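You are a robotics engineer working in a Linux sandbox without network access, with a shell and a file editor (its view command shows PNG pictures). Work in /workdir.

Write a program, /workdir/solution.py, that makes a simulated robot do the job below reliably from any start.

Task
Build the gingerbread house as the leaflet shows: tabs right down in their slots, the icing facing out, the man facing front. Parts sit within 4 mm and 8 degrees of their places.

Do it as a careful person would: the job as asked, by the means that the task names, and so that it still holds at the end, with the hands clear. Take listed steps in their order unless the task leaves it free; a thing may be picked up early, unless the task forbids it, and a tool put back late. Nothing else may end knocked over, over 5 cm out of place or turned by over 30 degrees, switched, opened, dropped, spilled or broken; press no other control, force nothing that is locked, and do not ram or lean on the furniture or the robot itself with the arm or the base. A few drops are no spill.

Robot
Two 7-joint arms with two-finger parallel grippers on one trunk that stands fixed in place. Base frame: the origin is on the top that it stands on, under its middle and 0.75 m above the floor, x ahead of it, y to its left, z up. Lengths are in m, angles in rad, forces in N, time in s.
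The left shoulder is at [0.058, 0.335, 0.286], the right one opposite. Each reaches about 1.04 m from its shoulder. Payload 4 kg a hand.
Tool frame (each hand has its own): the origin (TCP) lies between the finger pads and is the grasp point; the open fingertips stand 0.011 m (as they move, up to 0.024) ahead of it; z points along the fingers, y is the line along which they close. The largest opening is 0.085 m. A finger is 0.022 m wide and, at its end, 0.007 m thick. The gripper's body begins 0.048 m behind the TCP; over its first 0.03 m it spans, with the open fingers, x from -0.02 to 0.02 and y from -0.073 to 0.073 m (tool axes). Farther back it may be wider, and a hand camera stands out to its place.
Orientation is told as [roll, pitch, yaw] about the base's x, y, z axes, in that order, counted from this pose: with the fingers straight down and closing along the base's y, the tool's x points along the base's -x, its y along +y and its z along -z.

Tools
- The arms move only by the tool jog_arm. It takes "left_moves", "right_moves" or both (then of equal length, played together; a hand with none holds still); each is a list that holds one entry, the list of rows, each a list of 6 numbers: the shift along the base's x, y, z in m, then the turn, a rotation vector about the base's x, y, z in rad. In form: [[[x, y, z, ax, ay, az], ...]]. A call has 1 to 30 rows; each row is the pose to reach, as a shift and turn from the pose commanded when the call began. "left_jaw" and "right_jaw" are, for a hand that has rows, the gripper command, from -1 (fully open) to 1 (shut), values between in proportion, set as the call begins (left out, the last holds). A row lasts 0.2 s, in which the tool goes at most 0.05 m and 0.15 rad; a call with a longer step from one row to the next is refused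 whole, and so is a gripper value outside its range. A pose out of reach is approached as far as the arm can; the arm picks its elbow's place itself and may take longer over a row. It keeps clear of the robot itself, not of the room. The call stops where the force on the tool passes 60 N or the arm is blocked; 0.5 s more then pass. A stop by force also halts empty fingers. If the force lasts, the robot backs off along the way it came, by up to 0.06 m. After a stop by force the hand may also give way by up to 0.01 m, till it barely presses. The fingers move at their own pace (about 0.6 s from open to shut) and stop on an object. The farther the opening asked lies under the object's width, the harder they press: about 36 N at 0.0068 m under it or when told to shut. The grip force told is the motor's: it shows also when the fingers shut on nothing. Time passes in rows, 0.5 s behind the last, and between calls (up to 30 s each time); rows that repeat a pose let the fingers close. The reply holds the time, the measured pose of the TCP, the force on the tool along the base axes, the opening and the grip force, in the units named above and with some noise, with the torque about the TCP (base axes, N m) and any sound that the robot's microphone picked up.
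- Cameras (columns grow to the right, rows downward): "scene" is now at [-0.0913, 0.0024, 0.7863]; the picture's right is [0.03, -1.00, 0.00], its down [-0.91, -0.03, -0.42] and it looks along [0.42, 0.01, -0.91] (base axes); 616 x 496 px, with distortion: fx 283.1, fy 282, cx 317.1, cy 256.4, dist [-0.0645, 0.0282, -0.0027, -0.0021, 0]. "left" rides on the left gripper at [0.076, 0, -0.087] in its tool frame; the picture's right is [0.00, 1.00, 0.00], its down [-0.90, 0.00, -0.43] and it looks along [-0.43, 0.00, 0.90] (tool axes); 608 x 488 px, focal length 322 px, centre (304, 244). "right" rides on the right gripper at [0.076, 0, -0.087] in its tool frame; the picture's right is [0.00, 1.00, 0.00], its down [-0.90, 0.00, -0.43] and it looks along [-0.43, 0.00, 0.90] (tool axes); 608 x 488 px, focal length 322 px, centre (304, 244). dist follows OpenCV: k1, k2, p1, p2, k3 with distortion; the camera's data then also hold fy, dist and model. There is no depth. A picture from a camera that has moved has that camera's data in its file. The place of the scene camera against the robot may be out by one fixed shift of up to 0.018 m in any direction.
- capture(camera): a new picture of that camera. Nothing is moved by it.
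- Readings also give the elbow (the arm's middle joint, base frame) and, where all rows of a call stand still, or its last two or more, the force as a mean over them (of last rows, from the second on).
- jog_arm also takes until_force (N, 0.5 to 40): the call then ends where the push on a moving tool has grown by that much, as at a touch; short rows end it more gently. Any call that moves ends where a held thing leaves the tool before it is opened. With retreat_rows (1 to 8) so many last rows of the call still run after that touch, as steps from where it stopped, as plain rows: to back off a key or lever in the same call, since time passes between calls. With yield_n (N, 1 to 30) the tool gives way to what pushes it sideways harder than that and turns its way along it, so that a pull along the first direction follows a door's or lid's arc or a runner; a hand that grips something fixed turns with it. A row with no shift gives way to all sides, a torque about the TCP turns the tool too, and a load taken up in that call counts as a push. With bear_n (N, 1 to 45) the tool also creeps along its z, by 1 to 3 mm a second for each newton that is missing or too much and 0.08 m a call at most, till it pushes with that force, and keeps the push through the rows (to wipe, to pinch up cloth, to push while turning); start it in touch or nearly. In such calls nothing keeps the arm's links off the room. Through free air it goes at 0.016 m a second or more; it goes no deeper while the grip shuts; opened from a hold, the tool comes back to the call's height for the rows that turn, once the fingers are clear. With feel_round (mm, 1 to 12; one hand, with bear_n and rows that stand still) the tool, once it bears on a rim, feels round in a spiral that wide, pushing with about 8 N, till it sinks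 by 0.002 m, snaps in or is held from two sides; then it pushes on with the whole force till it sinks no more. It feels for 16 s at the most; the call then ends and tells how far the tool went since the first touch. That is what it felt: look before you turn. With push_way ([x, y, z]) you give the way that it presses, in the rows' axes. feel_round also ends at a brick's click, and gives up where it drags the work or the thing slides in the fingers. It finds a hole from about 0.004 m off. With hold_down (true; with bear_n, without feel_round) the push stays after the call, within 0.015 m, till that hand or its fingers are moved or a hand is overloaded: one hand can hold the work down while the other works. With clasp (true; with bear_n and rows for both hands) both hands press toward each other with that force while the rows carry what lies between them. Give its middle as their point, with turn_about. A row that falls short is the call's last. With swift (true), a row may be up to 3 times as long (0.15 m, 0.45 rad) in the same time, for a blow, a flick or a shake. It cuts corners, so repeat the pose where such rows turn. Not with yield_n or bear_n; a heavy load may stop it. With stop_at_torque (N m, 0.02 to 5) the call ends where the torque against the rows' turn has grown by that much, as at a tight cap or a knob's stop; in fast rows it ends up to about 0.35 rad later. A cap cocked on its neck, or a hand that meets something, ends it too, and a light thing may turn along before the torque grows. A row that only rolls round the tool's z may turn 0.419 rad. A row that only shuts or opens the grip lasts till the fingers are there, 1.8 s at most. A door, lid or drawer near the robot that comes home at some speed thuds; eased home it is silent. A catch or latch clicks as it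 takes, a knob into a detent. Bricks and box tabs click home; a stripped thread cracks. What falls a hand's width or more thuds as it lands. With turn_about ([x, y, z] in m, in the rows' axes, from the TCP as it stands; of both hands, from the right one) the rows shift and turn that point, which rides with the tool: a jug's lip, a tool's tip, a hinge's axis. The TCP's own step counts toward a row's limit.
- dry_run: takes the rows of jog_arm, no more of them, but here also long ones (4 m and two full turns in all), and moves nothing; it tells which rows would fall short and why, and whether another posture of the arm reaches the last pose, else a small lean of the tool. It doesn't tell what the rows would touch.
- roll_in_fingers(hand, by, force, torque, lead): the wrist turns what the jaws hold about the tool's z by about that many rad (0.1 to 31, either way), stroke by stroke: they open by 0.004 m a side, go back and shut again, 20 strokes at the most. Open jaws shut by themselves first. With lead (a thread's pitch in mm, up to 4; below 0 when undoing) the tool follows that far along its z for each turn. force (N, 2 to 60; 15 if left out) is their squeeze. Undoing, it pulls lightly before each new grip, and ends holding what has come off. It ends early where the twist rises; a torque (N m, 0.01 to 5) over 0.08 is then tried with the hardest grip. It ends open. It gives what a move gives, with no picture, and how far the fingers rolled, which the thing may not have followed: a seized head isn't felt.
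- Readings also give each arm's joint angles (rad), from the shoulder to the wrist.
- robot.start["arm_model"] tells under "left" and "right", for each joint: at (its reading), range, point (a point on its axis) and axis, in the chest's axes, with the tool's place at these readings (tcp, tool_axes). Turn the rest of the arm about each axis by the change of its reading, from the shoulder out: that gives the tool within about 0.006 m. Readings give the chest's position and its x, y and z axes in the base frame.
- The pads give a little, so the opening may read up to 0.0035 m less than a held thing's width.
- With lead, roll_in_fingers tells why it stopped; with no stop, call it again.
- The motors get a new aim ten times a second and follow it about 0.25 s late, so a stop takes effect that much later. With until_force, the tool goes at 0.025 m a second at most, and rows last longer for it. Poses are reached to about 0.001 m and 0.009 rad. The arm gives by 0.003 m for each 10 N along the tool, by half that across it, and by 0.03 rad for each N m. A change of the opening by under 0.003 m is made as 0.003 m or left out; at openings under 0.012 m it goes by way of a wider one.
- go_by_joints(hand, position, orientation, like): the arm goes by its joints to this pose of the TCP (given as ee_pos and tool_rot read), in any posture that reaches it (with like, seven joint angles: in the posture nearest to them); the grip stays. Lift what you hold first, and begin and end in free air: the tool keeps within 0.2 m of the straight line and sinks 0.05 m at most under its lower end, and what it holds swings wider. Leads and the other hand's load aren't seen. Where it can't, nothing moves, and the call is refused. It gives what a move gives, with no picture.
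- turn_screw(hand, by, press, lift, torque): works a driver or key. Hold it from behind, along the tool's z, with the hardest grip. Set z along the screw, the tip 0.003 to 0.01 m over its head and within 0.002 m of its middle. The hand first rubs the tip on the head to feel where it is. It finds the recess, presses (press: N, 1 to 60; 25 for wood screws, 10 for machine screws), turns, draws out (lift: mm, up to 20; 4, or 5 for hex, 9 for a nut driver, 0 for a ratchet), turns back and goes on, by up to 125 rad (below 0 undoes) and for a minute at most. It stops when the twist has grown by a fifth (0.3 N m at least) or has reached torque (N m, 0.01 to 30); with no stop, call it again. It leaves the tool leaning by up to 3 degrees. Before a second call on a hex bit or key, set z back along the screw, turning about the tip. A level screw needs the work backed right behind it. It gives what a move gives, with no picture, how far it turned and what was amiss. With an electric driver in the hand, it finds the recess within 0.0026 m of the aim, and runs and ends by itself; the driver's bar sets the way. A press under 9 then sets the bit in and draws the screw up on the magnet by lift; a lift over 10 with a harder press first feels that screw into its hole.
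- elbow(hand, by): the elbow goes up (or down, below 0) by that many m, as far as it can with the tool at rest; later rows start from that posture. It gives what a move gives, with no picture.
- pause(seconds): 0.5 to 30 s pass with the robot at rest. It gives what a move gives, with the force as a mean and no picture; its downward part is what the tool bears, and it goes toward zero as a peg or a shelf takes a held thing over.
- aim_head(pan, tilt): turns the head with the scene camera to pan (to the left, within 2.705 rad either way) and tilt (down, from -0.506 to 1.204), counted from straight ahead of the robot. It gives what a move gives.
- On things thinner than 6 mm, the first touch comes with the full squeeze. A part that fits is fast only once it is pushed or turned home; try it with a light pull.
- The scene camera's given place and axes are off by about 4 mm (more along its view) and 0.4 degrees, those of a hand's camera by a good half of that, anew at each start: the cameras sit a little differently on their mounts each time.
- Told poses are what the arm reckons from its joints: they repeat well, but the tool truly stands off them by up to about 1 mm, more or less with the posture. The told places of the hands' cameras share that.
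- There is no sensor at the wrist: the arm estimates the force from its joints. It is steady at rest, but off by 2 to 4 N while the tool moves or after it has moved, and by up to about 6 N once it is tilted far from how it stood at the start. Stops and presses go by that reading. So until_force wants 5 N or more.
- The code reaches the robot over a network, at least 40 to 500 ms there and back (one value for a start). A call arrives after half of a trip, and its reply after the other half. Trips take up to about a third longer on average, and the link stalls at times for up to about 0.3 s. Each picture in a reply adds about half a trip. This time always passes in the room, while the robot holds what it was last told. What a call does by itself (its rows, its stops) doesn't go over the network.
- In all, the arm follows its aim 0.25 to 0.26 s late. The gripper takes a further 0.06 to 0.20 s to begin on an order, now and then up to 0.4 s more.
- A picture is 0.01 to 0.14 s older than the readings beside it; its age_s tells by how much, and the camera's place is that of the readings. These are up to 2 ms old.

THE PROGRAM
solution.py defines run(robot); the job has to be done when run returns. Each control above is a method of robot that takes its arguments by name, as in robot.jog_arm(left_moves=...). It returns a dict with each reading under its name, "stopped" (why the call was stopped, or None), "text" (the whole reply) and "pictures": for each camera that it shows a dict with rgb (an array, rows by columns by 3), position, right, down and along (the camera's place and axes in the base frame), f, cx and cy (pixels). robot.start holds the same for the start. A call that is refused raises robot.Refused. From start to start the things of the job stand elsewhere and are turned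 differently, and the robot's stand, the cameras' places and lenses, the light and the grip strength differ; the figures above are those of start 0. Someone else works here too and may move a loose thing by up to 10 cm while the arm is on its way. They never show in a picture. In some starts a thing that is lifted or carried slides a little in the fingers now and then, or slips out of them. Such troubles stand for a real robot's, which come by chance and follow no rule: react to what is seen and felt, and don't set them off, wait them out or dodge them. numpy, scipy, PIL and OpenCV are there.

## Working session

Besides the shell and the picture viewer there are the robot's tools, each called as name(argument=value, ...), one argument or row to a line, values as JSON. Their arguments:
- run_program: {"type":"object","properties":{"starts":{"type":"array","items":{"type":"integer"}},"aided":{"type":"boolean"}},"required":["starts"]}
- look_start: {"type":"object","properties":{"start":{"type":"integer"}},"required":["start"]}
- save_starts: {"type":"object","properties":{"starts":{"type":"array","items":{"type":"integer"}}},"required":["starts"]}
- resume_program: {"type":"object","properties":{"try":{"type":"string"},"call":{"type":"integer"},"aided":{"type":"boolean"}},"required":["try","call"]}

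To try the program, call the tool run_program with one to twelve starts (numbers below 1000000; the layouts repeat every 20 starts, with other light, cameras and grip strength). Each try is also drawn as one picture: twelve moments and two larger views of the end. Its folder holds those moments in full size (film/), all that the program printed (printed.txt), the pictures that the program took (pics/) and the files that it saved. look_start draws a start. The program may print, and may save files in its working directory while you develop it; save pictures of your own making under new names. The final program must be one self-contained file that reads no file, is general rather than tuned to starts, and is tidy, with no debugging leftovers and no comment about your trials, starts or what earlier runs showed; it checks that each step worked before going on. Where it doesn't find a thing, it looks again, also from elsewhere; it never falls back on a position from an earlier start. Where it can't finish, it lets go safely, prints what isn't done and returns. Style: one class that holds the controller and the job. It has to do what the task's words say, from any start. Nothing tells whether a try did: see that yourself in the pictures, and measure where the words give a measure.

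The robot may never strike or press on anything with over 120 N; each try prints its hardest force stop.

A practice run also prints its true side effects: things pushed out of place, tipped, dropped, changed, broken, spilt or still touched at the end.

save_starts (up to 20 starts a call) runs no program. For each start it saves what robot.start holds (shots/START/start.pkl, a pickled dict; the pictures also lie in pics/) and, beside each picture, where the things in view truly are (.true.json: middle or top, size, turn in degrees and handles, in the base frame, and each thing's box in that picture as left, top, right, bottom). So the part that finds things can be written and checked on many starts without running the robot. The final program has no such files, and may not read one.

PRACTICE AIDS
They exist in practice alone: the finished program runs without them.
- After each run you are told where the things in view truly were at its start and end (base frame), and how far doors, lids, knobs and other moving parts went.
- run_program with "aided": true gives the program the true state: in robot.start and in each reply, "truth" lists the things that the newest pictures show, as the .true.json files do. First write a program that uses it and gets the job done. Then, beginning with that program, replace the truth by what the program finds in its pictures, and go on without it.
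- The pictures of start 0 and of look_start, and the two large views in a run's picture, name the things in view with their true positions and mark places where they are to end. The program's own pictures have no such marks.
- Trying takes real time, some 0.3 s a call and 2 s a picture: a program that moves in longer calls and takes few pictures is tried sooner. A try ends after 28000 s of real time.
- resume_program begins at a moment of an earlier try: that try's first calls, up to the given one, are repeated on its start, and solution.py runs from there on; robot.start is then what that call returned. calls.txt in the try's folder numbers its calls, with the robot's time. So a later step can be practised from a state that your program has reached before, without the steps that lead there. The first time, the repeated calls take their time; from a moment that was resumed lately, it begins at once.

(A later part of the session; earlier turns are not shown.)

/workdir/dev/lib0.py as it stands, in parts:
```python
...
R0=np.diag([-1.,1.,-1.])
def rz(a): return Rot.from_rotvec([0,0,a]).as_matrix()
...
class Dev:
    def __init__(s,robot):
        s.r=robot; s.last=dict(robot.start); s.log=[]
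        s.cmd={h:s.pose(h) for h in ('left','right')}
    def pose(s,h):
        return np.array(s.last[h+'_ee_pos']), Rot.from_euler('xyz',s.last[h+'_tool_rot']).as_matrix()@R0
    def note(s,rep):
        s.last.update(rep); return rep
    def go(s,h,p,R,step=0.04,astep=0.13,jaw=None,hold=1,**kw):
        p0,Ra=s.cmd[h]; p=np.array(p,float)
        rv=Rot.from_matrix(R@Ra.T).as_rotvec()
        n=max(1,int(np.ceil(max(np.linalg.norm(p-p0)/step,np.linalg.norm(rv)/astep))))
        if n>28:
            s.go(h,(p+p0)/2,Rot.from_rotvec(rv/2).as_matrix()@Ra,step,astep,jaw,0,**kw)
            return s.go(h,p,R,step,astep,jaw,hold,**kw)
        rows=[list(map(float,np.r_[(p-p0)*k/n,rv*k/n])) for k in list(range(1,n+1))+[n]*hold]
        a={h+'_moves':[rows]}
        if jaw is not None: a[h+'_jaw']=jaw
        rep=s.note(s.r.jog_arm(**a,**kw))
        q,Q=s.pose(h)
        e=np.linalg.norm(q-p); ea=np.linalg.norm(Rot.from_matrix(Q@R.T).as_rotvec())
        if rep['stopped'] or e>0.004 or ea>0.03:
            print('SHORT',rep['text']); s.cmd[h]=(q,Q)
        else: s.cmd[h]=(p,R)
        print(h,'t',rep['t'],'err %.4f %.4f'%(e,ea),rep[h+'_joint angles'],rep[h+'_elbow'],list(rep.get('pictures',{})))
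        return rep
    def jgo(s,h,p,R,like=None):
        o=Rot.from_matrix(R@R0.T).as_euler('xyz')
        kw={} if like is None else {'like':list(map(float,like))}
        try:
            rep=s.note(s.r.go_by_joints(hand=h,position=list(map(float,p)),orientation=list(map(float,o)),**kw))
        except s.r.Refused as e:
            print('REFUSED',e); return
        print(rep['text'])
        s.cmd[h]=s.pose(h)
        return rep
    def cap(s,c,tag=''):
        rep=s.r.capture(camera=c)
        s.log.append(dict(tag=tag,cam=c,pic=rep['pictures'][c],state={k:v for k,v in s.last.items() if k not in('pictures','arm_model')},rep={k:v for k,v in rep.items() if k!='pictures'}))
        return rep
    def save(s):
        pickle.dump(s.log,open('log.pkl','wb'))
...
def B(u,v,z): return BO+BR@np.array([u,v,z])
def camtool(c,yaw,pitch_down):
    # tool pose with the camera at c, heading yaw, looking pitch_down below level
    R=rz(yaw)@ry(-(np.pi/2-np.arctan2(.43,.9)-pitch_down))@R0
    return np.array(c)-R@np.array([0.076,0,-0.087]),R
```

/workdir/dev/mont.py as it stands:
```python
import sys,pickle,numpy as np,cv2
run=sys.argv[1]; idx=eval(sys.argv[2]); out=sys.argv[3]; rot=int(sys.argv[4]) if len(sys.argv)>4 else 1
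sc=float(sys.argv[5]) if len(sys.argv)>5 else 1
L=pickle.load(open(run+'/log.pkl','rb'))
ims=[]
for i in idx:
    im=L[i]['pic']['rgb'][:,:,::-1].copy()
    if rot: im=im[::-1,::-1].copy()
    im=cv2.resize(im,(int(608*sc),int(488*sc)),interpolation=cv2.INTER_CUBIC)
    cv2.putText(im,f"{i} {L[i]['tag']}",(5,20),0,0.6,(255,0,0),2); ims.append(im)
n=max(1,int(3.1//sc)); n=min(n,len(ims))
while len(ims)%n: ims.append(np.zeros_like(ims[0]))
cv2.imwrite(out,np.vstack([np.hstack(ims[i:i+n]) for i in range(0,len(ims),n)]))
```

View /workdir/m0.png

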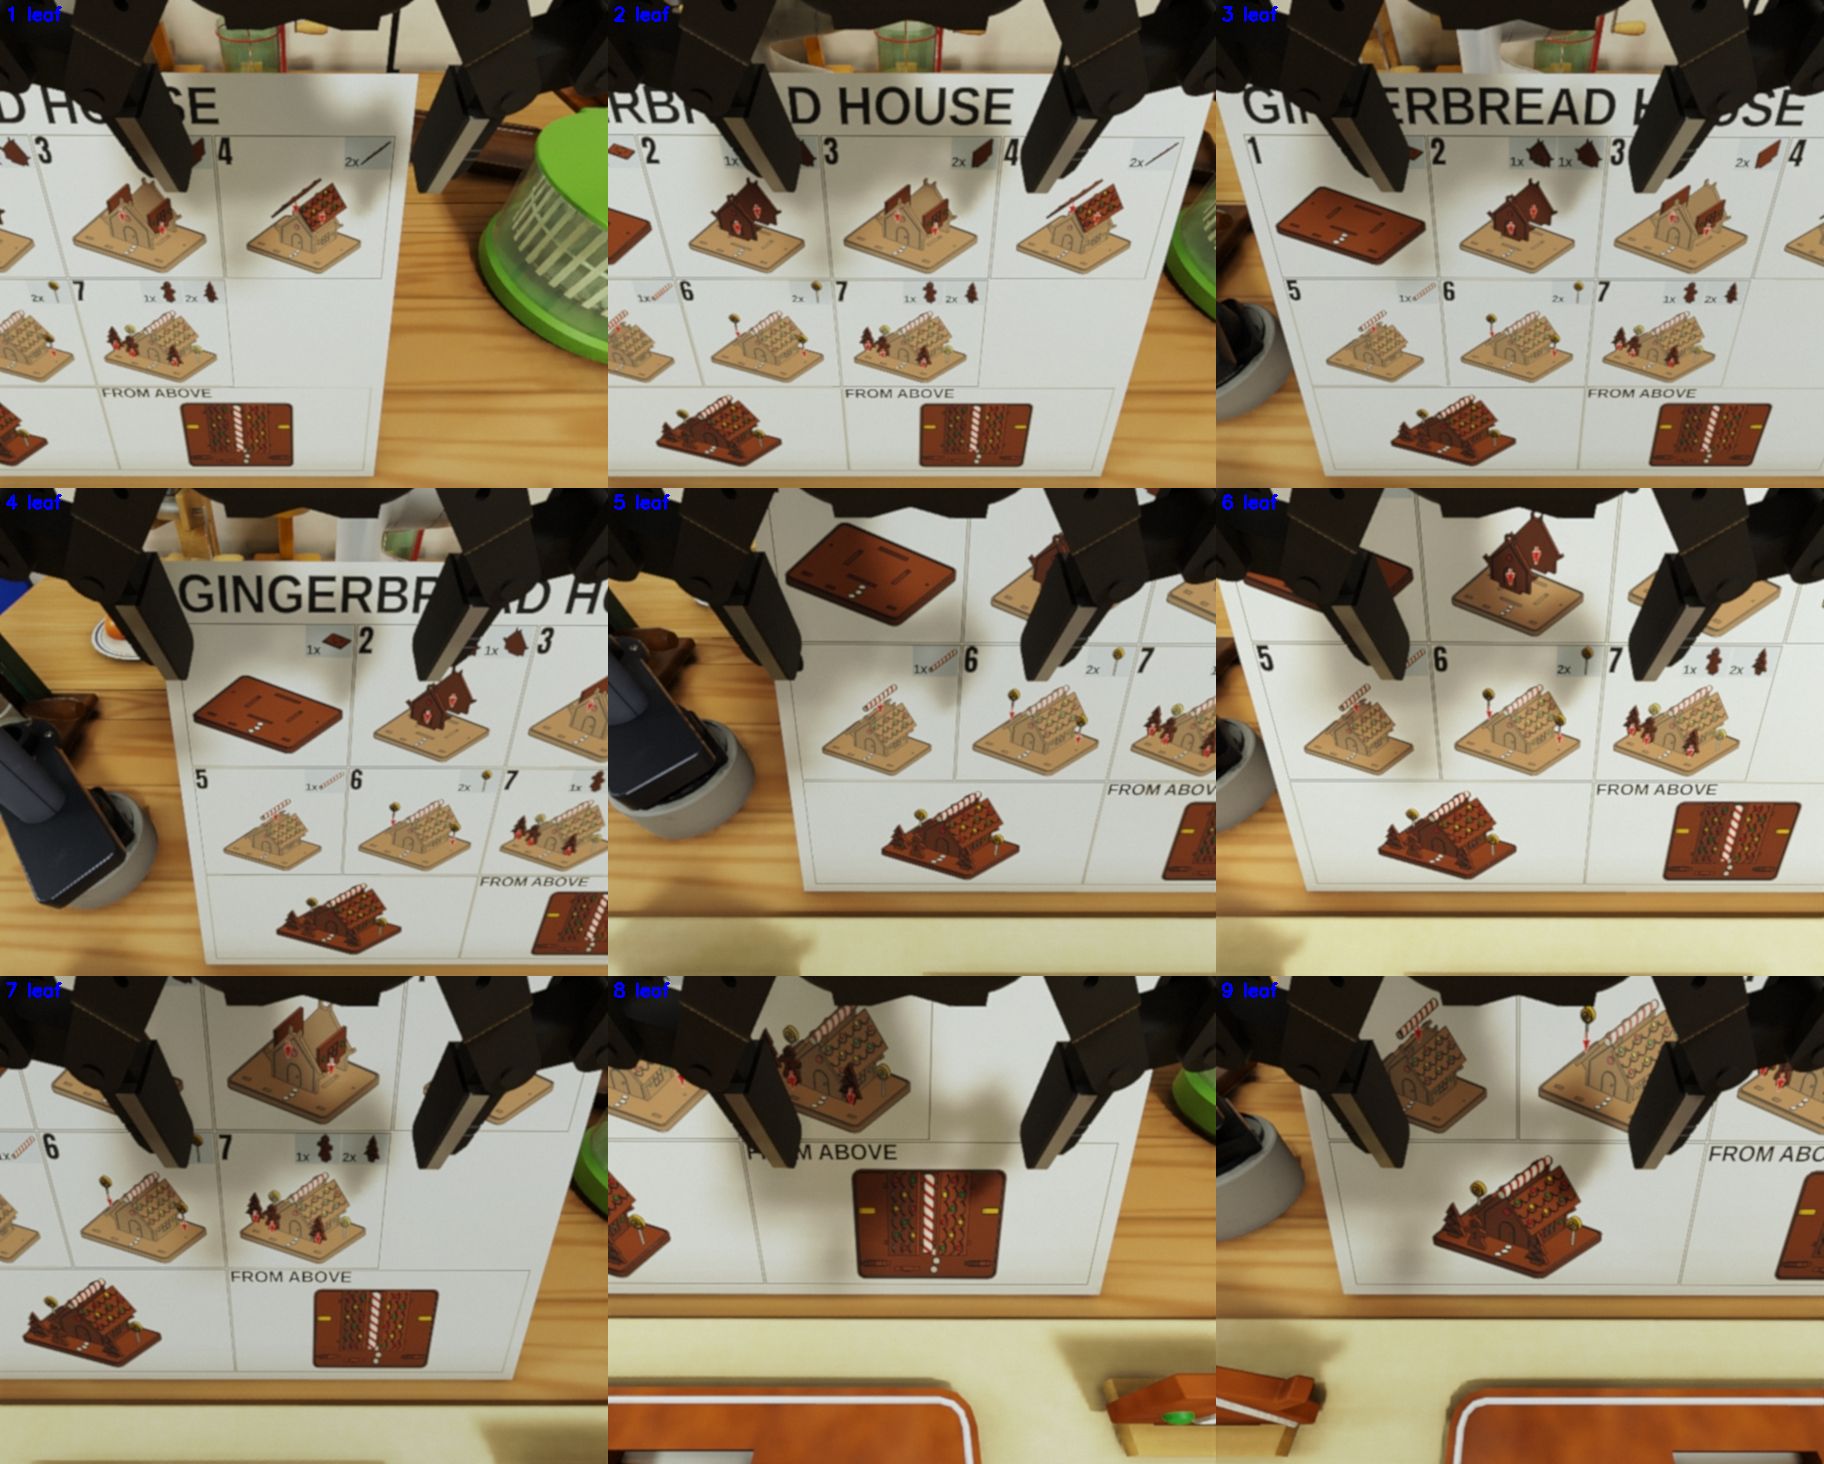

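View /workdir/m1.png

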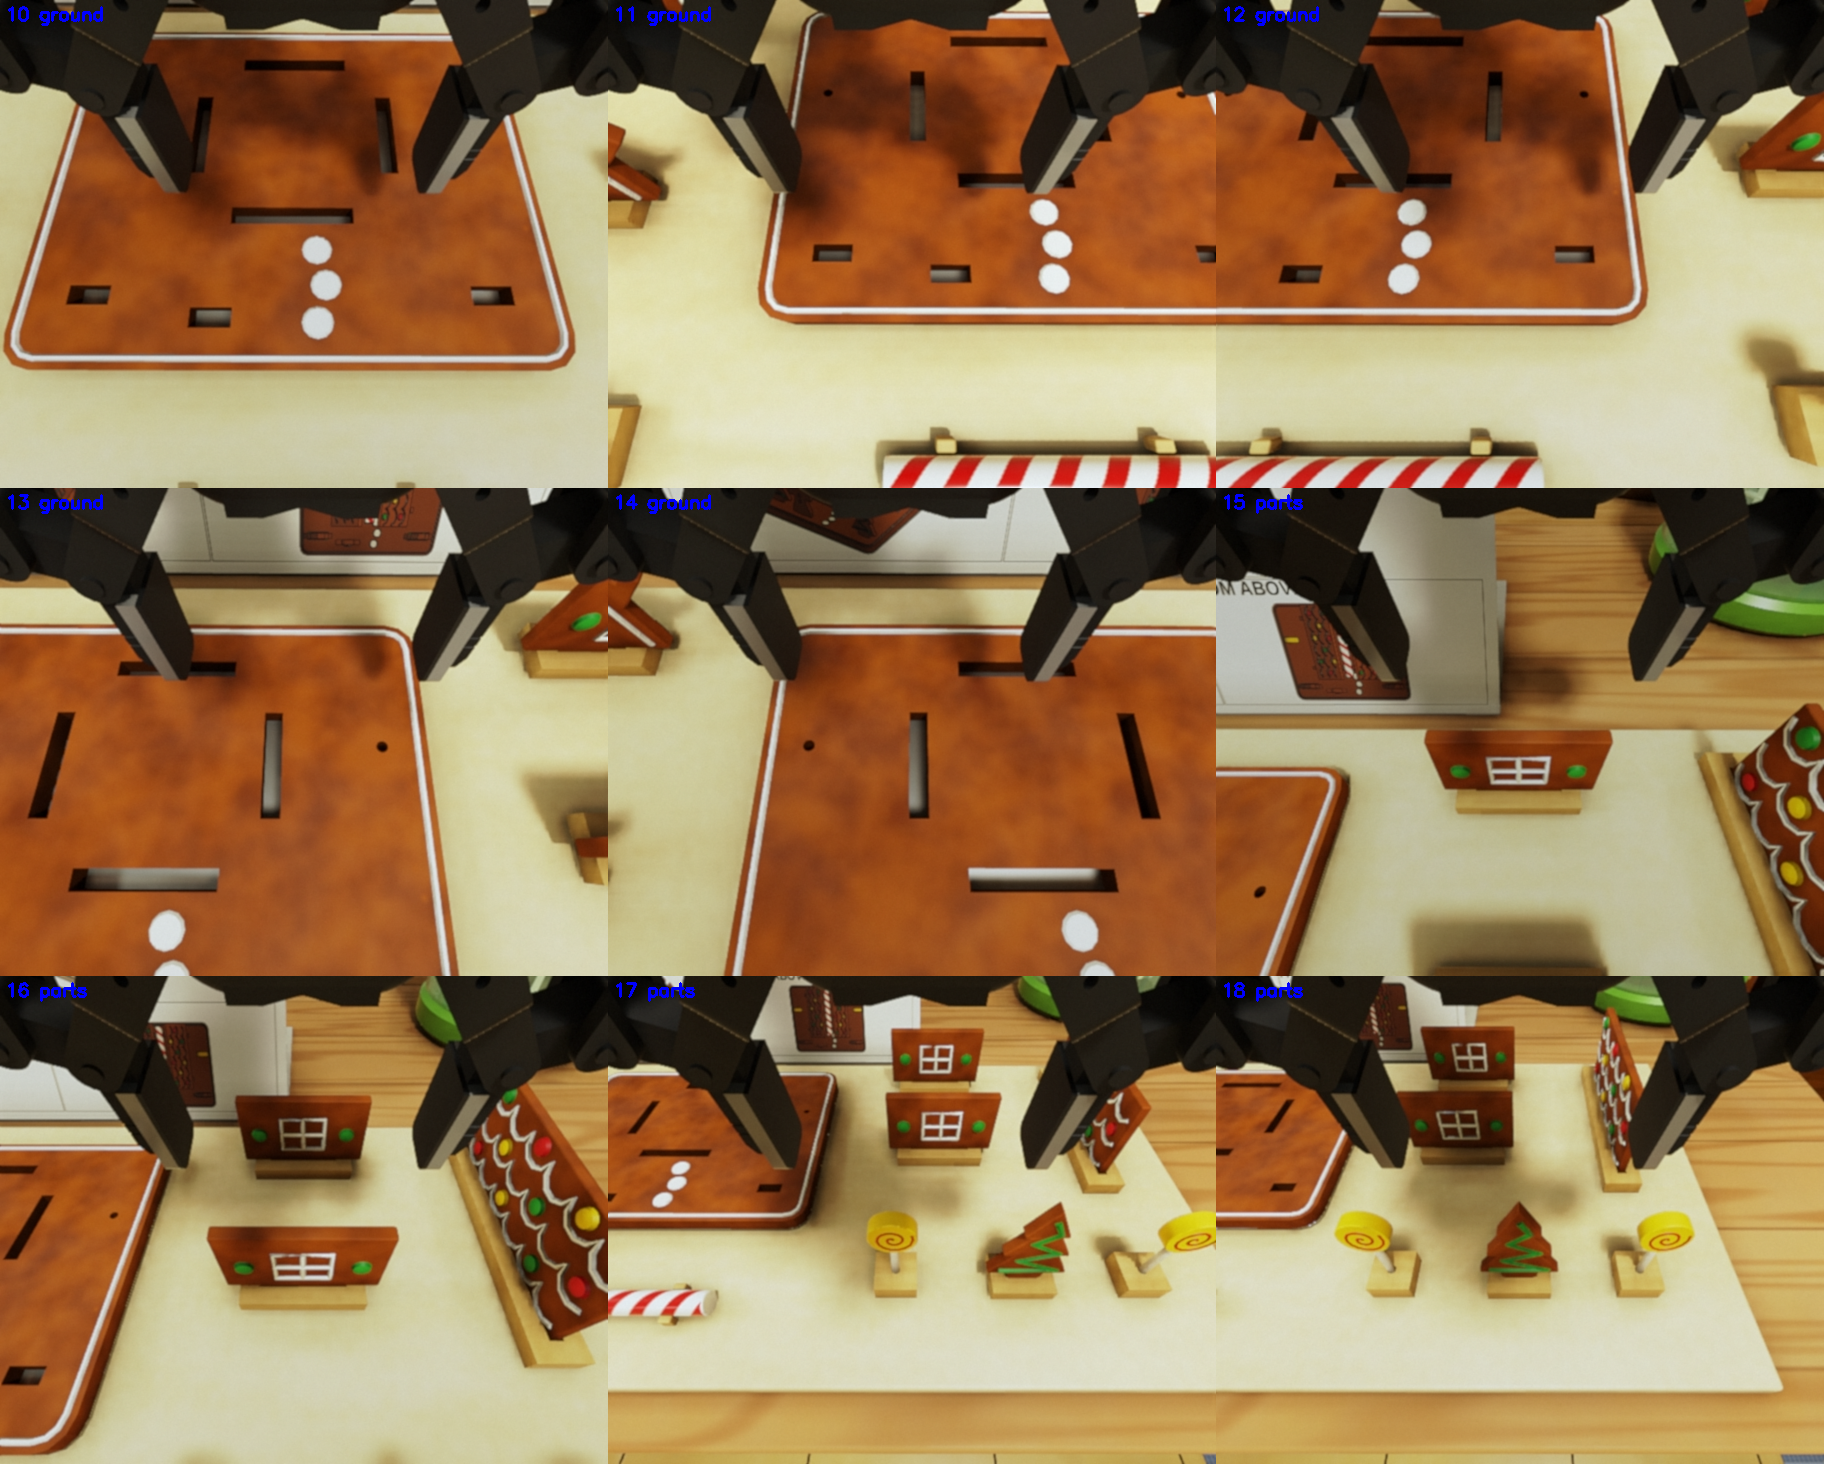

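View /workdir/m2.png

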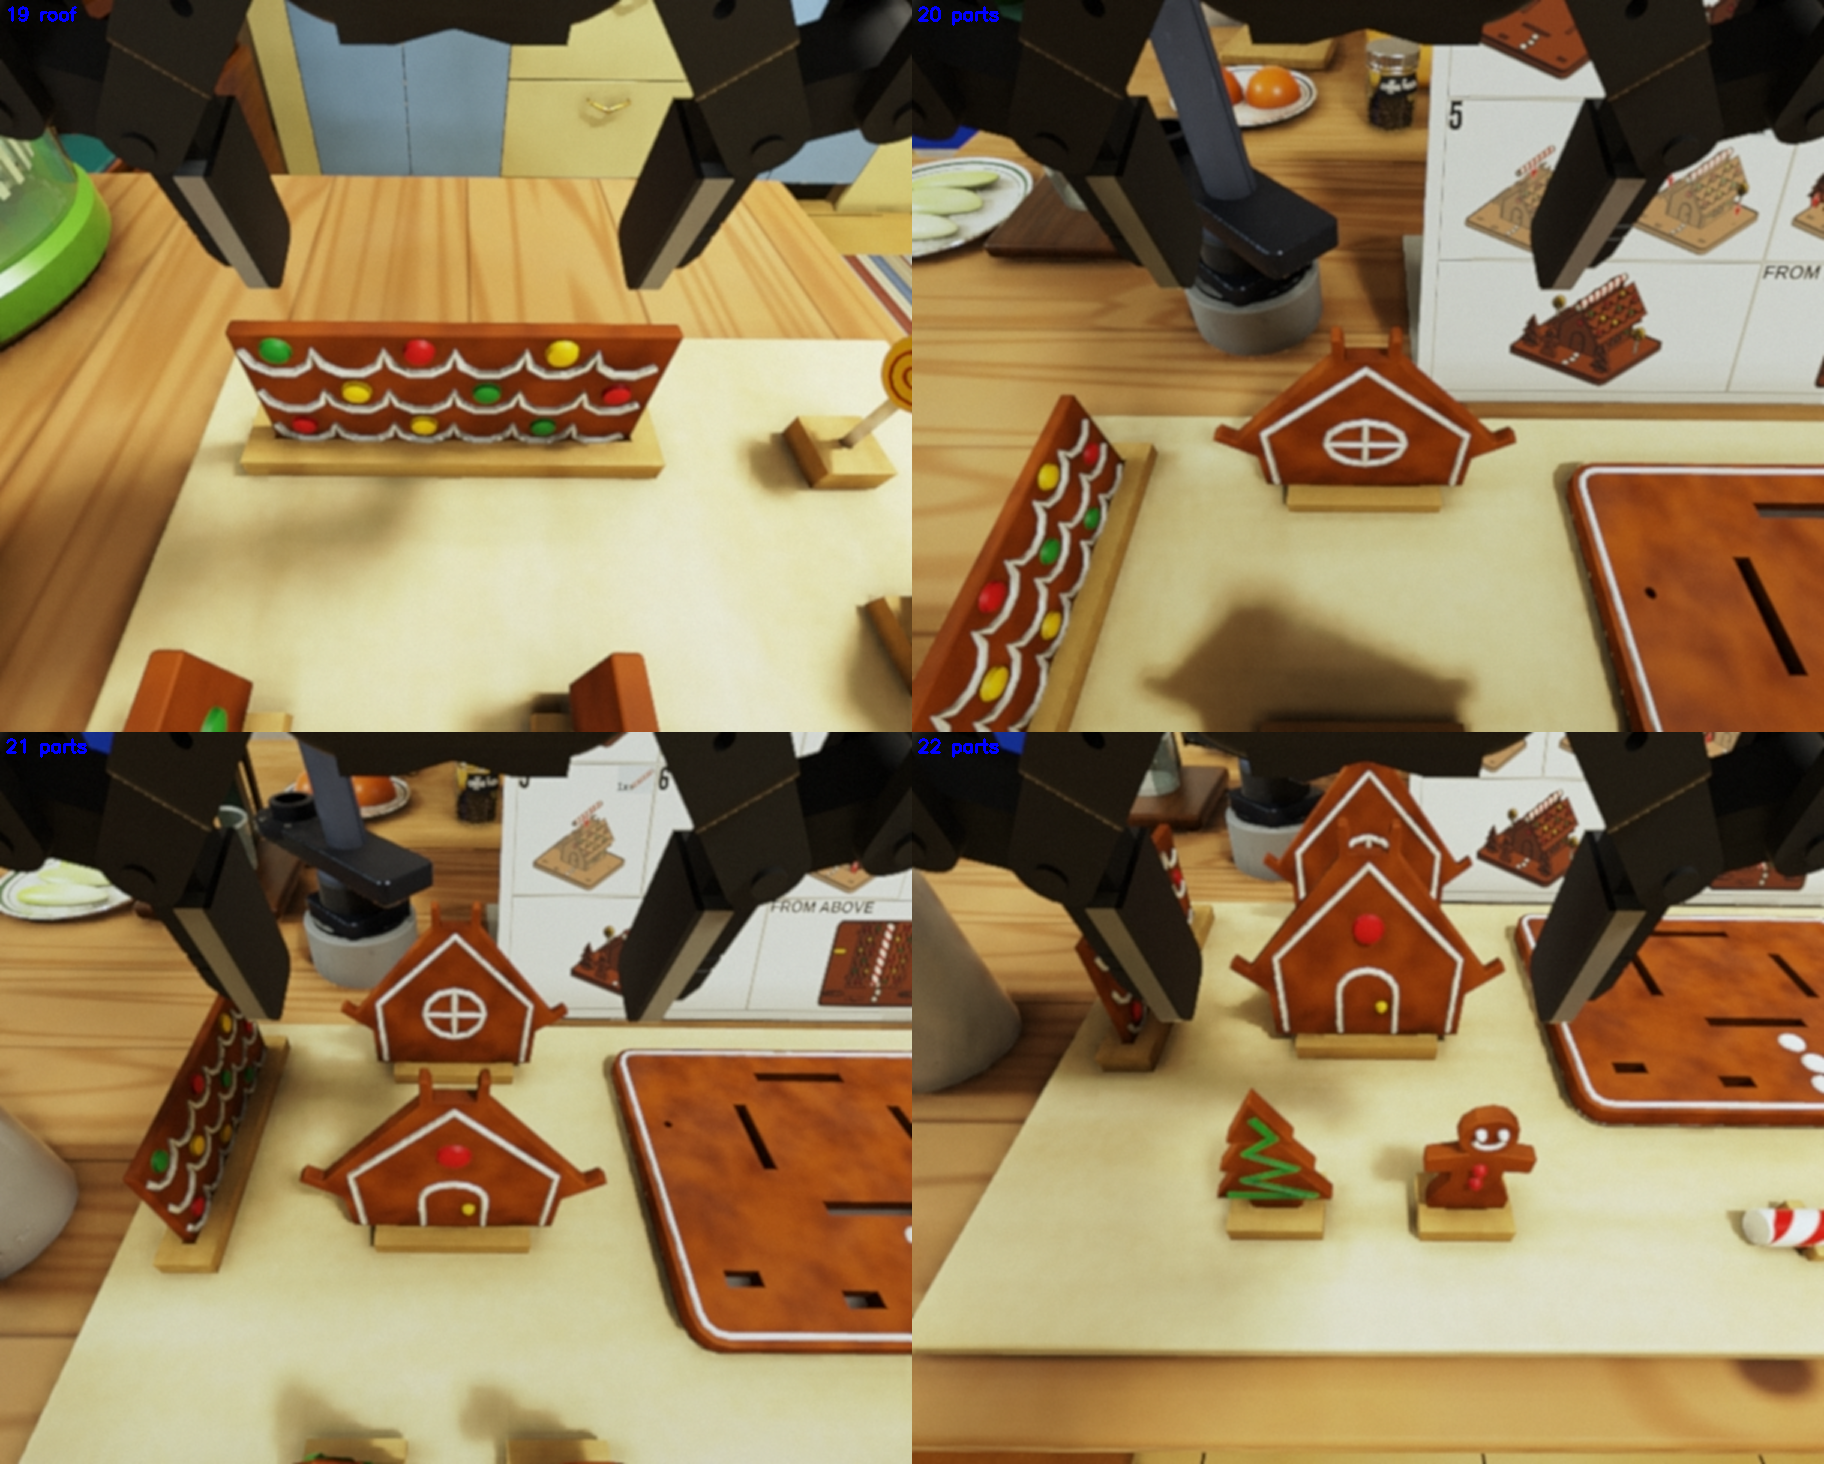

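```bash
cd /workdir; cat > dev/vis.py <<'E'
import pickle,numpy as np,cv2,sys
sys.path.insert(0,'/workdir/dev')
from lib0 import *
def load(run): return pickle.load(open(f'/workdir/runs/{run}/log.pkl','rb'))
def proj(pic,P):
    P=np.asarray(P,float); d=P-np.array(pic['position'])
    x=d@np.array(pic['right']);y=d@np.array(pic['down']);z=d@np.array(pic['along'])
    x=x/z;y=y/z
    if 'dist' in pic:
        k1,k2,p1,p2,k3=pic['dist'];r2=x*x+y*y;k=1+k1*r2+k2*r2*r2+k3*r2**3
        x,y=x*k+2*p1*x*y+p2*(r2+2*x*x),y*k+p1*(r2+2*y*y)+2*p2*x*y
    return np.stack([pic['cx']+pic['f']*x,pic['cy']+pic.get('fy',pic['f'])*y],-1)
def rect(pic,o,a,b,ar,br,res,grid=0.01,off=-0.5):
    A,Bm=np.meshgrid(np.arange(ar[0],ar[1],res),np.arange(br[1],br[0],-res))
    P=np.array(o)+A[...,None]*np.array(a)+Bm[...,None]*np.array(b)
    uv=(proj(pic,P)+off).astype(np.float32)
    im=cv2.remap(pic['rgb'][:,:,::-1].copy(),uv[...,0],uv[...,1],cv2.INTER_CUBIC)
    if grid:
        ov=im.copy()
        for k in range(int(np.ceil(ar[0]/grid)),int(ar[1]/grid)+1):
            x=int(round((k*grid-ar[0])/res)); cv2.line(ov,(x,0),(x,im.shape[0]),(255,255,0),1); cv2.putText(im,str(int(round(k*grid*1000))),(x+1,12),0,0.35,(255,0,0),1)
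        for k in range(int(np.ceil(br[0]/grid)),int(br[1]/grid)+1):
            y=int(round((br[1]-k*grid)/res)); cv2.line(ov,(0,y),(im.shape[1],y),(255,255,0),1); cv2.putText(im,str(int(round(k*grid*1000))),(1,y-1),0,0.35,(255,0,0),1)
        im=cv2.addWeighted(im,0.75,ov,0.25,0)
    return im
U=BR[:,0];V=BR[:,1];Z=BR[:,2]
E
python3 - <<'E'
import sys; sys.path.insert(0,'dev')
from vis import *
L=load('003_start8')
def crop(i,x0,y0,x1,y1,s):
    im=L[i]['pic']['rgb'][::-1,::-1,::-1][y0:y1,x0:x1]
    im=(255*(im/255.)**0.7).astype(np.uint8)
    return cv2.resize(im,None,fx=s,fy=s,interpolation=cv2.INTER_CUBIC)
cv2.imwrite('m0.png',np.hstack([crop(8,225,175,415,315,4.5),crop(9,205,175,395,315,4.5)]))
cv2.imwrite('m1.png',np.hstack([rect(L[22]['pic'],B(-0.245,-0.004,0),U,Z,(-.085,.085),(0,0.15),0.0002),rect(L[21]['pic'],B(-0.245,0.121,0),U,Z,(-.085,.085),(0,0.15),0.0002)]))
cv2.imwrite('m2.png',rect(L[0]['pic'],B(-0.005,0.035,0.024),U,V,(-.135,.135),(-.11,0.11),0.0002))
print({k:v for k,v in L[0]['pic'].items() if k!='rgb'})
E
```

```text
{'position': array([ 0.4891, -0.0223,  0.4177]), 'right': array([-0.7033, -0.7109,  0.0019]), 'down': array([-0.6417,  0.6358,  0.4289]), 'along': array([-0.3062,  0.3004, -0.9033]), 'f': 321.8, 'cx': 304.0, 'cy': 244.0, 'age_s': 0.023}
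```

View /workdir/m0.png

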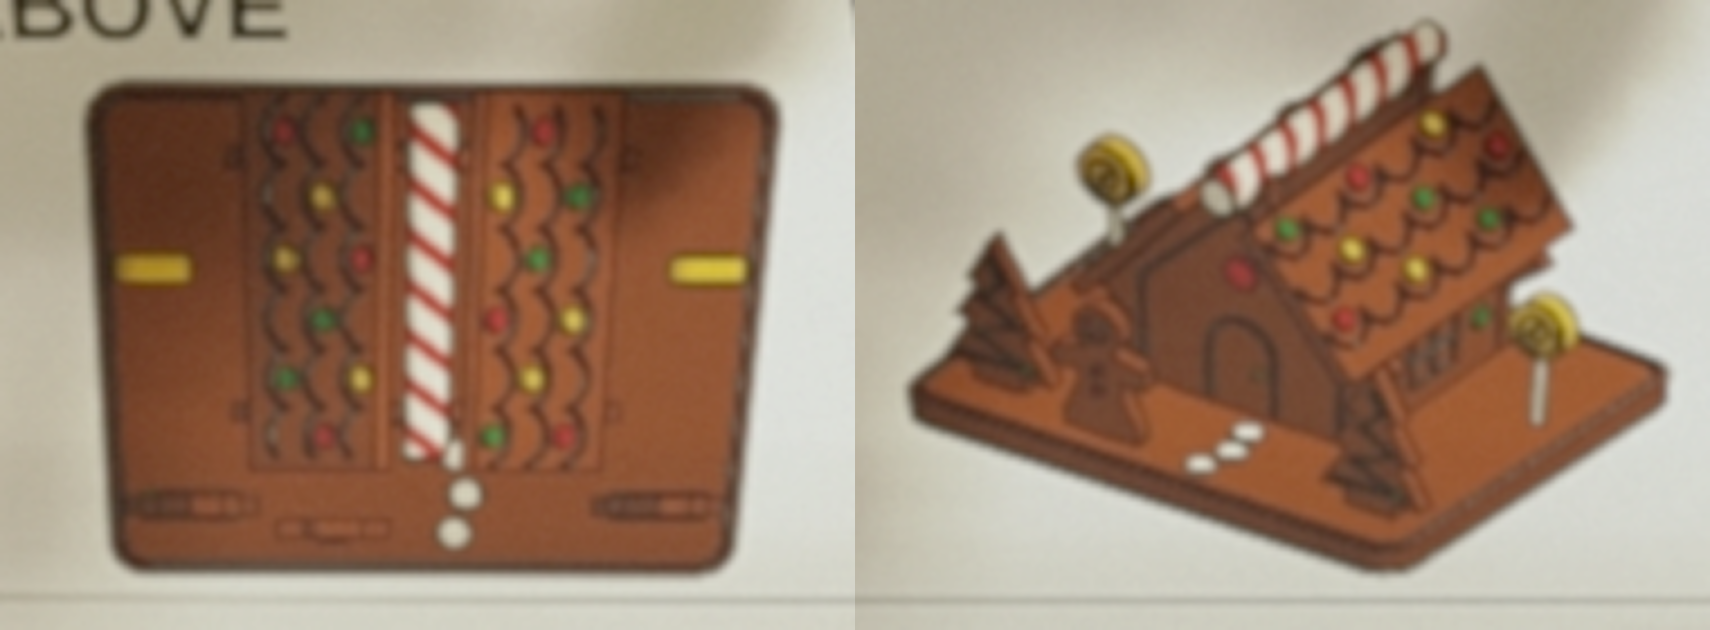

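View /workdir/m1.png

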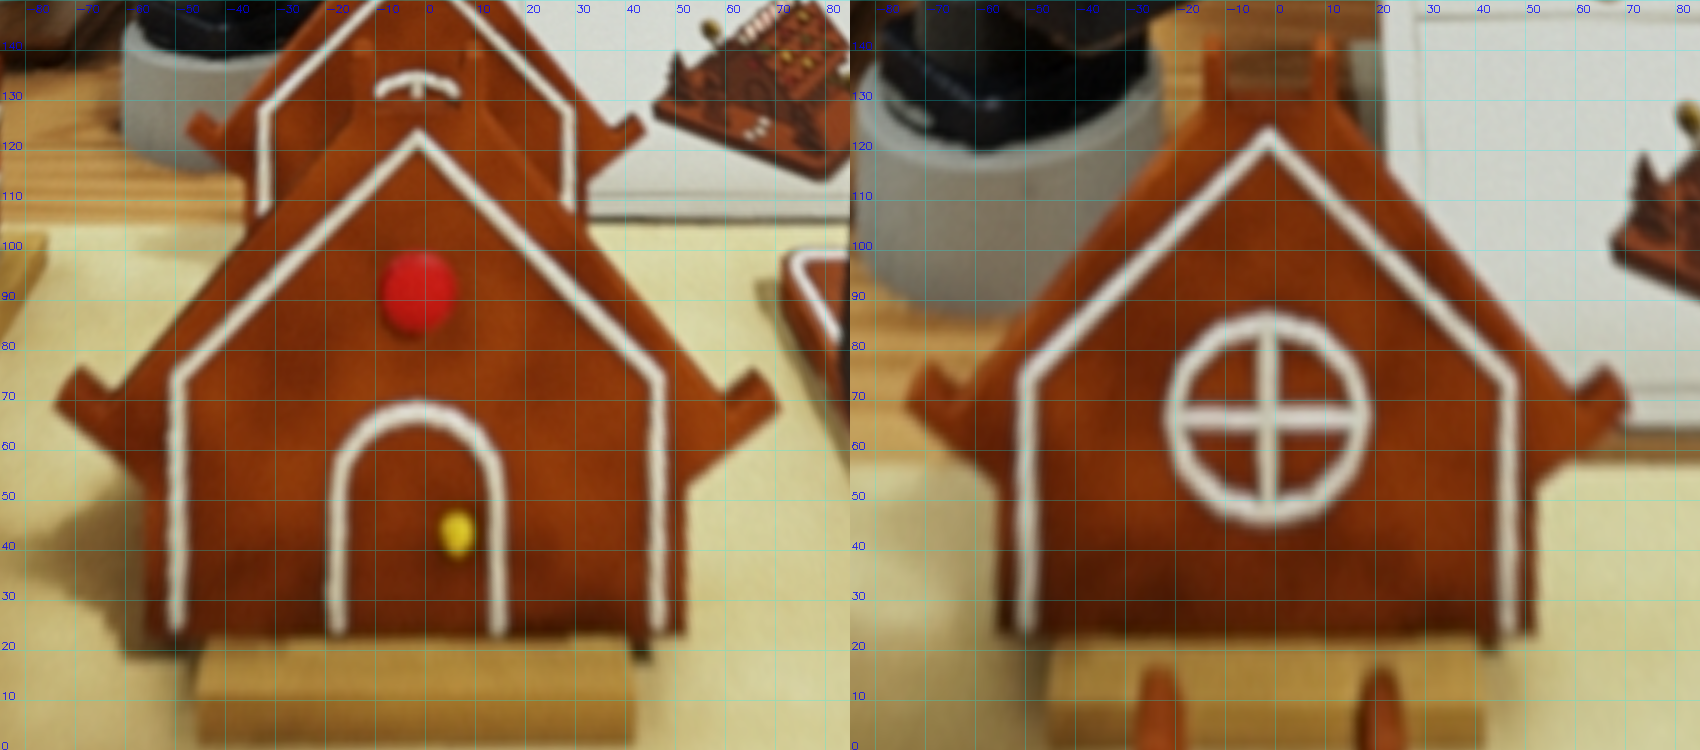

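View /workdir/m2.png

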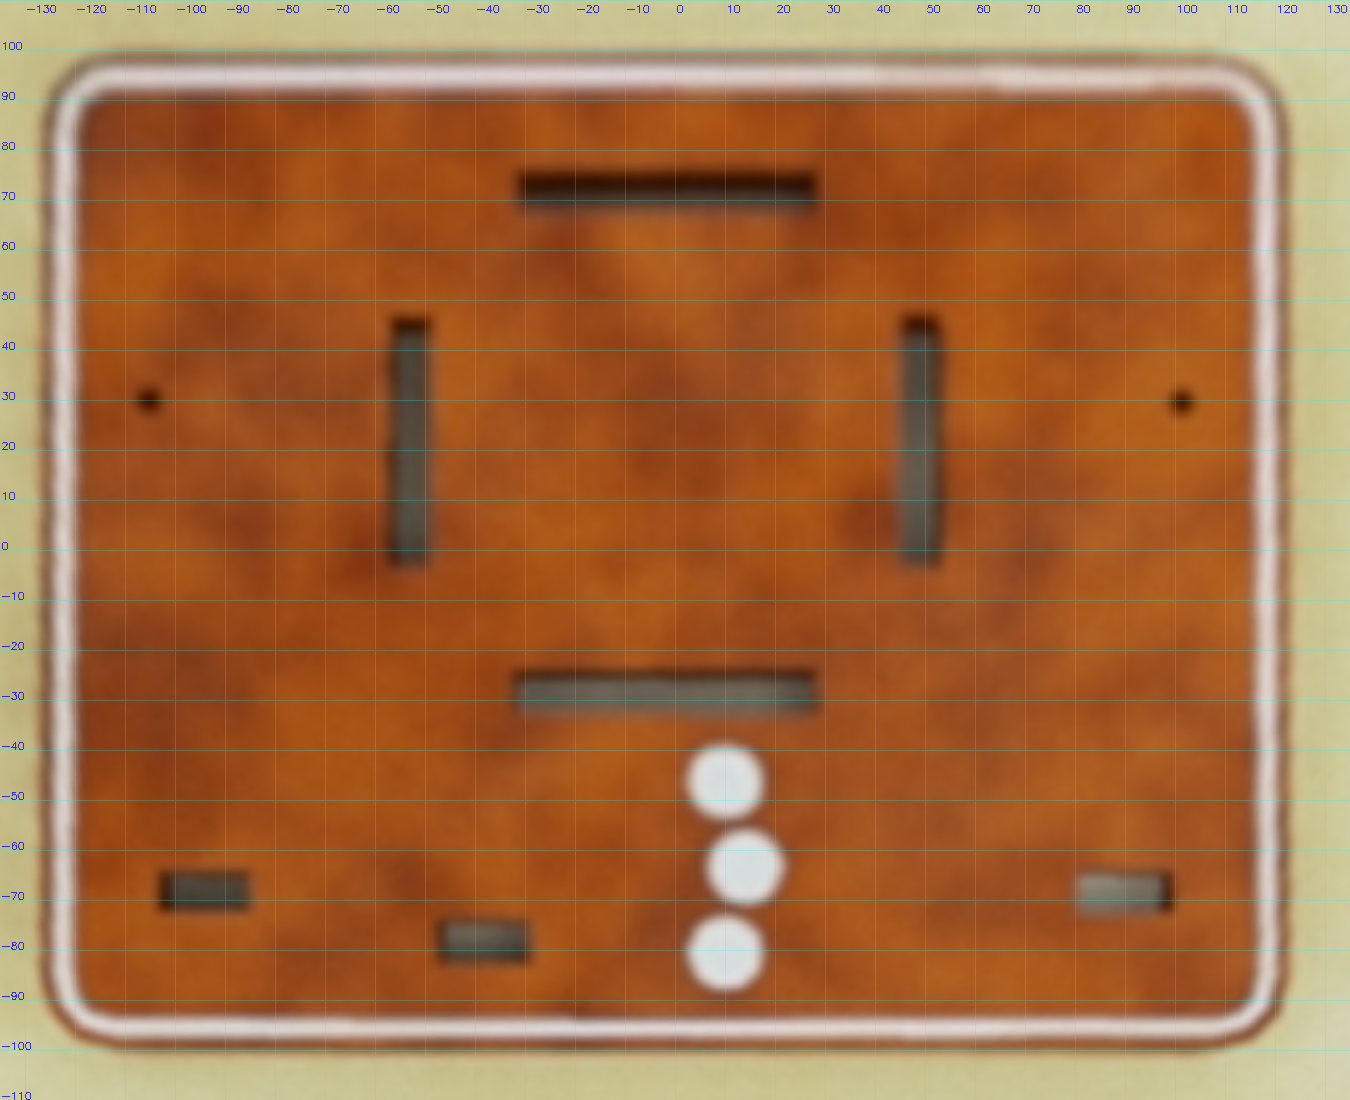

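```bash
cd /workdir
cat >> dev/lib0.py <<'E'
GO=BR@np.array([0.325,-0.25,0])
def G(u,v,z): return GO+BR@np.array([u,v,z])
def jaw(w): return float(np.clip(1-2*w/0.085,-1,1))
def TR(psi): return rz(np.radians(psi))@R0
def watch(target,psi,los=45,dist=0.28,off=10):
    D=np.radians
    d=np.array([np.cos(D(psi))*np.cos(D(los)),np.sin(D(psi))*np.cos(D(los)),-np.sin(D(los))])
    return camtool(np.array(target)-dist*d,D(psi),D(los-off))
def say(rep,tag,h='left'):
    print(tag,rep['stopped'],np.round(BR.T@(np.array(rep[h+'_ee_pos'])-GO),4),rep[h+'_tool_rot'],'F',rep[h+'_ft_force'],'w',rep[h+'_gripper_width'],rep[h+'_grasp_force'],[l for l in rep['text'].split('\n') if ':' not in l or 'sound' in l or 'stop' in l])
def tr(rep,*names):
    for t in rep.get('truth',[]):
        if any(n in t['name'] for n in names): print('   T',t['name'],np.round(BR.T@(np.array(t['centre'])-GO),4),t.get('yaw'),t.get('tilt'),t.get('foot_top_z'))
E
sed -i "s/^        print(h,'t',rep/        if s.v: print(h,'t',rep/; s/s.log=\[\]/s.log=[]; s.v=0/" dev/lib0.py
cat dev/lib0.py > solution.py; cat >> solution.py <<'E'
def run(robot):
    d=Dev(robot); D=np.radians
    d.cap('left','fingers');d.cap('right','fingers')
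    d.v=1
    p,R=d.cmd['right']
    d.go('right',p+[0,0,0.06],R)
    d.jgo('right',G(-0.05,-0.25,0.3),TR(135),like=[-0.5,0.5,0,1.5,0,1.2,-1.3])
    d.go('right',*watch(G(0,0.05,0.04),135,dist=0.32))
    d.cap('right','empty')
    d.go('left',G(0,0,0.35),TR(70))
    def both(tag):
        d.cap('left',tag); rep=d.cap('right',tag); return rep
    def move(name,src,psi0,dst,psi1,zg,wat=None):
        d.v=1
        d.go('left',G(*src,0.27),TR(psi0),jaw=jaw(0.03))
        d.v=0
        d.go('left',G(*src,zg+0.06),TR(psi0)); d.cap('left',name+' pre')
        say(d.go('left',G(*src,zg),TR(psi0),step=0.015),'down')
        say(d.go('left',G(*src,zg),TR(psi0),jaw=1,hold=4),'grip'); d.cap('left',name+' grip')
        say(d.go('left',G(*src,zg+0.02),TR(psi0),step=0.005),'lift')
        say(d.go('left',G(*src,zg+0.15),TR(psi0)),'lift')
        if wat: d.go('right',*wat)
        d.v=1
        d.go('left',(G(*src,zg+0.15)+G(*dst,zg+0.15))/2,TR((psi0+psi1)/2))
        d.go('left',G(*dst,zg+0.15),TR(psi1))
        d.v=0
        say(d.go('left',G(*dst,zg+0.018),TR(psi1),step=0.03,hold=3),'hover')
        tr(both(name+' hover'),name)
        rep=d.go('left',G(*dst,zg-0.001),TR(psi1),step=0.003,until_force=6); say(rep,'insert')
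        if rep['stopped'] and rep['left_ee_pos'][2]>zg+0.005:
            rep=d.note(robot.jog_arm(left_moves=[[[0]*6]*3],bear_n=8,feel_round=4)); print(rep['text']); d.cmd['left']=d.pose('left')
        tr(both(name+' in'),name,'ground')
        p,R=d.cmd['left']
        say(d.go('left',p,R,jaw=jaw(0.02),hold=3),'open')
        d.go('left',G(*dst,0.27),TR(psi1))
        tr(both(name+' done'),name,'ground')
    move('window',(-0.24,0.09),45,(0,0.072),225,0.124)
    move('door',(-0.24,-0.035),225,(0,-0.028),225,0.124,watch(G(0,-0.028,0.05),135,dist=0.28))
    d.save()
E
```

```text
(no output)
```

run_program(
  starts=[8],
  aided=true,
)

```text
start 8: the program ran to its end; ended at 62 s after 48 calls; force stops 0; side effects: gh front broken; gh back broken; picture: runs/004_start8/film.png
truly, at the start (base frame, m): door gable middle [0.263, -0.143, 0.076], turned 45.0 degrees; window gable middle [0.173, -0.053, 0.076], turned 45.0 degrees; gingerbread wall middle [0.581, 0.204, 0.043], turned 45.0 degrees; gingerbread wall middle [0.507, 0.278, 0.043], turned 45.0 degrees; gingerbread fir middle [0.315, -0.251, 0.054], turned 45.0 degrees; gingerbread fir middle [0.704, 0.152, 0.054], turned 45.0 degrees; gingerbread man middle [0.376, -0.192, 0.05], turned 45.0 degrees; gingerbread roof middle [0.121, -0.197, 0.05], turned 135.0 degrees; gingerbread roof middle [0.646, 0.328, 0.05], turned -45.0 degrees; candy stick middle [0.524, -0.057, 0.02], turned 45.0 degrees; lollipop middle [0.643, 0.092, 0.049], turned 45.0 degrees; lollipop middle [0.76, 0.209, 0.049], turned 45.0 degrees; gingerbread leaflet middle [0.23, 0.237, 0.133], turned 45.0 degrees; gingerbread ground middle [0.407, 0.053, 0.019], turned 45.0 degrees; gingerbread work board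 middle [0.435, 0.032, 0.013], turned 45.0 degrees
truly, at the end (base frame, m): door gable middle [0.406, 0.055, 0.074], turned 45.0 degrees; window gable middle [0.356, 0.103, 0.08], turned -135.0 degrees; gingerbread wall middle [0.581, 0.204, 0.043], turned 45.0 degrees; gingerbread wall middle [0.507, 0.278, 0.043], turned 45.0 degrees; gingerbread fir middle [0.315, -0.251, 0.054], turned 45.0 degrees; gingerbread fir middle [0.704, 0.152, 0.054], turned 45.0 degrees; gingerbread man middle [0.376, -0.192, 0.05], turned 45.0 degrees; gingerbread roof middle [0.121, -0.197, 0.05], turned 135.0 degrees; gingerbread roof middle [0.646, 0.328, 0.05], turned -45.0 degrees; candy stick middle [0.524, -0.057, 0.02], turned 45.0 degrees; lollipop middle [0.76, 0.209, 0.049], turned 45.0 degrees; gingerbread work board middle [0.435, 0.032, 0.013], turned 45.0 degrees; gingerbread ground middle [0.407, 0.053, 0.019], turned 45.0 degrees; gingerbread leaflet middle [0.23, 0.237, 0.133], turned 45.0 degrees
truly, parts that move: coffee mill crank turns from 0 (shut) to 360 (open) degrees: -0 at the start, -0 to -0 on the way, -0 at the end
239] [-0.002, 0.002, -2.358] F [0.5, 0.0, -0.9] w 0.03 0.0 []
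grip None [-0.2404 -0.035   0.1237] [-0.002, 0.002, -2.358] F [0.6, 0.0, -0.9] w 0.0043 36.3 []
lift None [-0.2399 -0.0352  0.1441] [-0.002, 0.0, -2.358] F [0.7, -0.2, -0.8] w 0.0043 35.3 []
lift None [-0.2402 -0.0348  0.2742] [-0.002, 0.0, -2.358] F [0.5, 0.2, -1.4] w 0.0043 35.7 []
left t 52.0 err 0.0007 0.0034 [0.913, 0.429, -0.03, 1.414, 0.014, 1.3, -1.728] [0.1708, 0.1952, 0.668] []
left t 53.6 err 0.0012 0.0034 [0.686, 0.417, 0.012, 1.438, -0.003, 1.29, -1.456] [0.195, 0.226, 0.6708] []
hover None [-0.     -0.0286  0.1416] [-0.002, 0.002, -2.358] F [1.6, 0.8, 0.6] w 0.0043 35.6 []
   T door gable [ 0.0003 -0.03    0.094 ] 45.0 0 [0.03, 0.159]
SHORT t: 58.4
left_ee_pos: [0.4269, 0.0326, 0.1269]
left_tool_rot: [-0.002, 0.002, -2.358]
left_ft_force: [-1.0, 0.3, 2.4]
left_ft_torque: [-0.19, -0.03, 0.04]
left_gripper_width: 0.0043
left_grasp_force: 35.9
left_joint angles: [0.689, 0.581, 0.014, 1.682, -0.009, 0.88, -1.454]
left_elbow: [0.2419, 0.187, 0.637]
right_ee_pos: [0.4891, -0.0303, 0.2097]
right_tool_rot: [0.0, -0.518, 2.353]
right_ft_force: [0.6, -0.8, -0.9]
right_ft_torque: [0.2, 0.05, -0.04]
right_gripper_width: 0.0851
right_grasp_force: 0.1
right_joint angles: [0.023, 0.824, -0.656, 1.222, -0.037, 1.349, -1.314]
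right_elbow: [0.366, -0.33, 0.5741]
left joints allow a turn about the tool's z of: [5.411, -2.443]
chest position: [0.0001, -0.0, 0.2859]
chest axes: [[1.0, 0.0, 0.0], [0.0, 1.0, 0.0], [0.0, 0.0, 1.0]]
head pan, tilt: [-0.028, 1.084]
stopped in row 8 (left hand): the force on the tool changed by as much as was asked; the commanded pose now lies on the row's line, as far along as the tool got
insert stopped in row 8 (left hand): the force on the tool changed by as much as was asked; the commanded pose now lies on the row's line, as far along as the tool got [-1.000e-04 -2.880e-02  1.269e-01] [-0.002, 0.002, -2.358] F [-1.0, 0.3, 2.4] w 0.0043 35.9 ["stopped in row 8 (left hand): the force on the tool changed by as much as was asked; the commanded pose now lies on the row's line, as far along as the tool got"]
   T door gable [ 0.0003 -0.03    0.08  ] 45.0 0 [0.015, 0.144]
   T gingerbread ground [ 0.0003 -0.0003  0.019 ] 45.0 0 [0.012, 0.026]
open None [ 1.000e-04 -2.870e-02  1.267e-01] [-0.002, 0.002, -2.358] F [-0.3, 0.6, 0.0] w 0.0201 0.0 []
   T door gable [0.001  0.0018 0.074 ] 45.0 32 [0.016, 0.131]
   T gingerbread ground [ 0.0003 -0.0003  0.019 ] 45.0 0 [0.012, 0.026]
```

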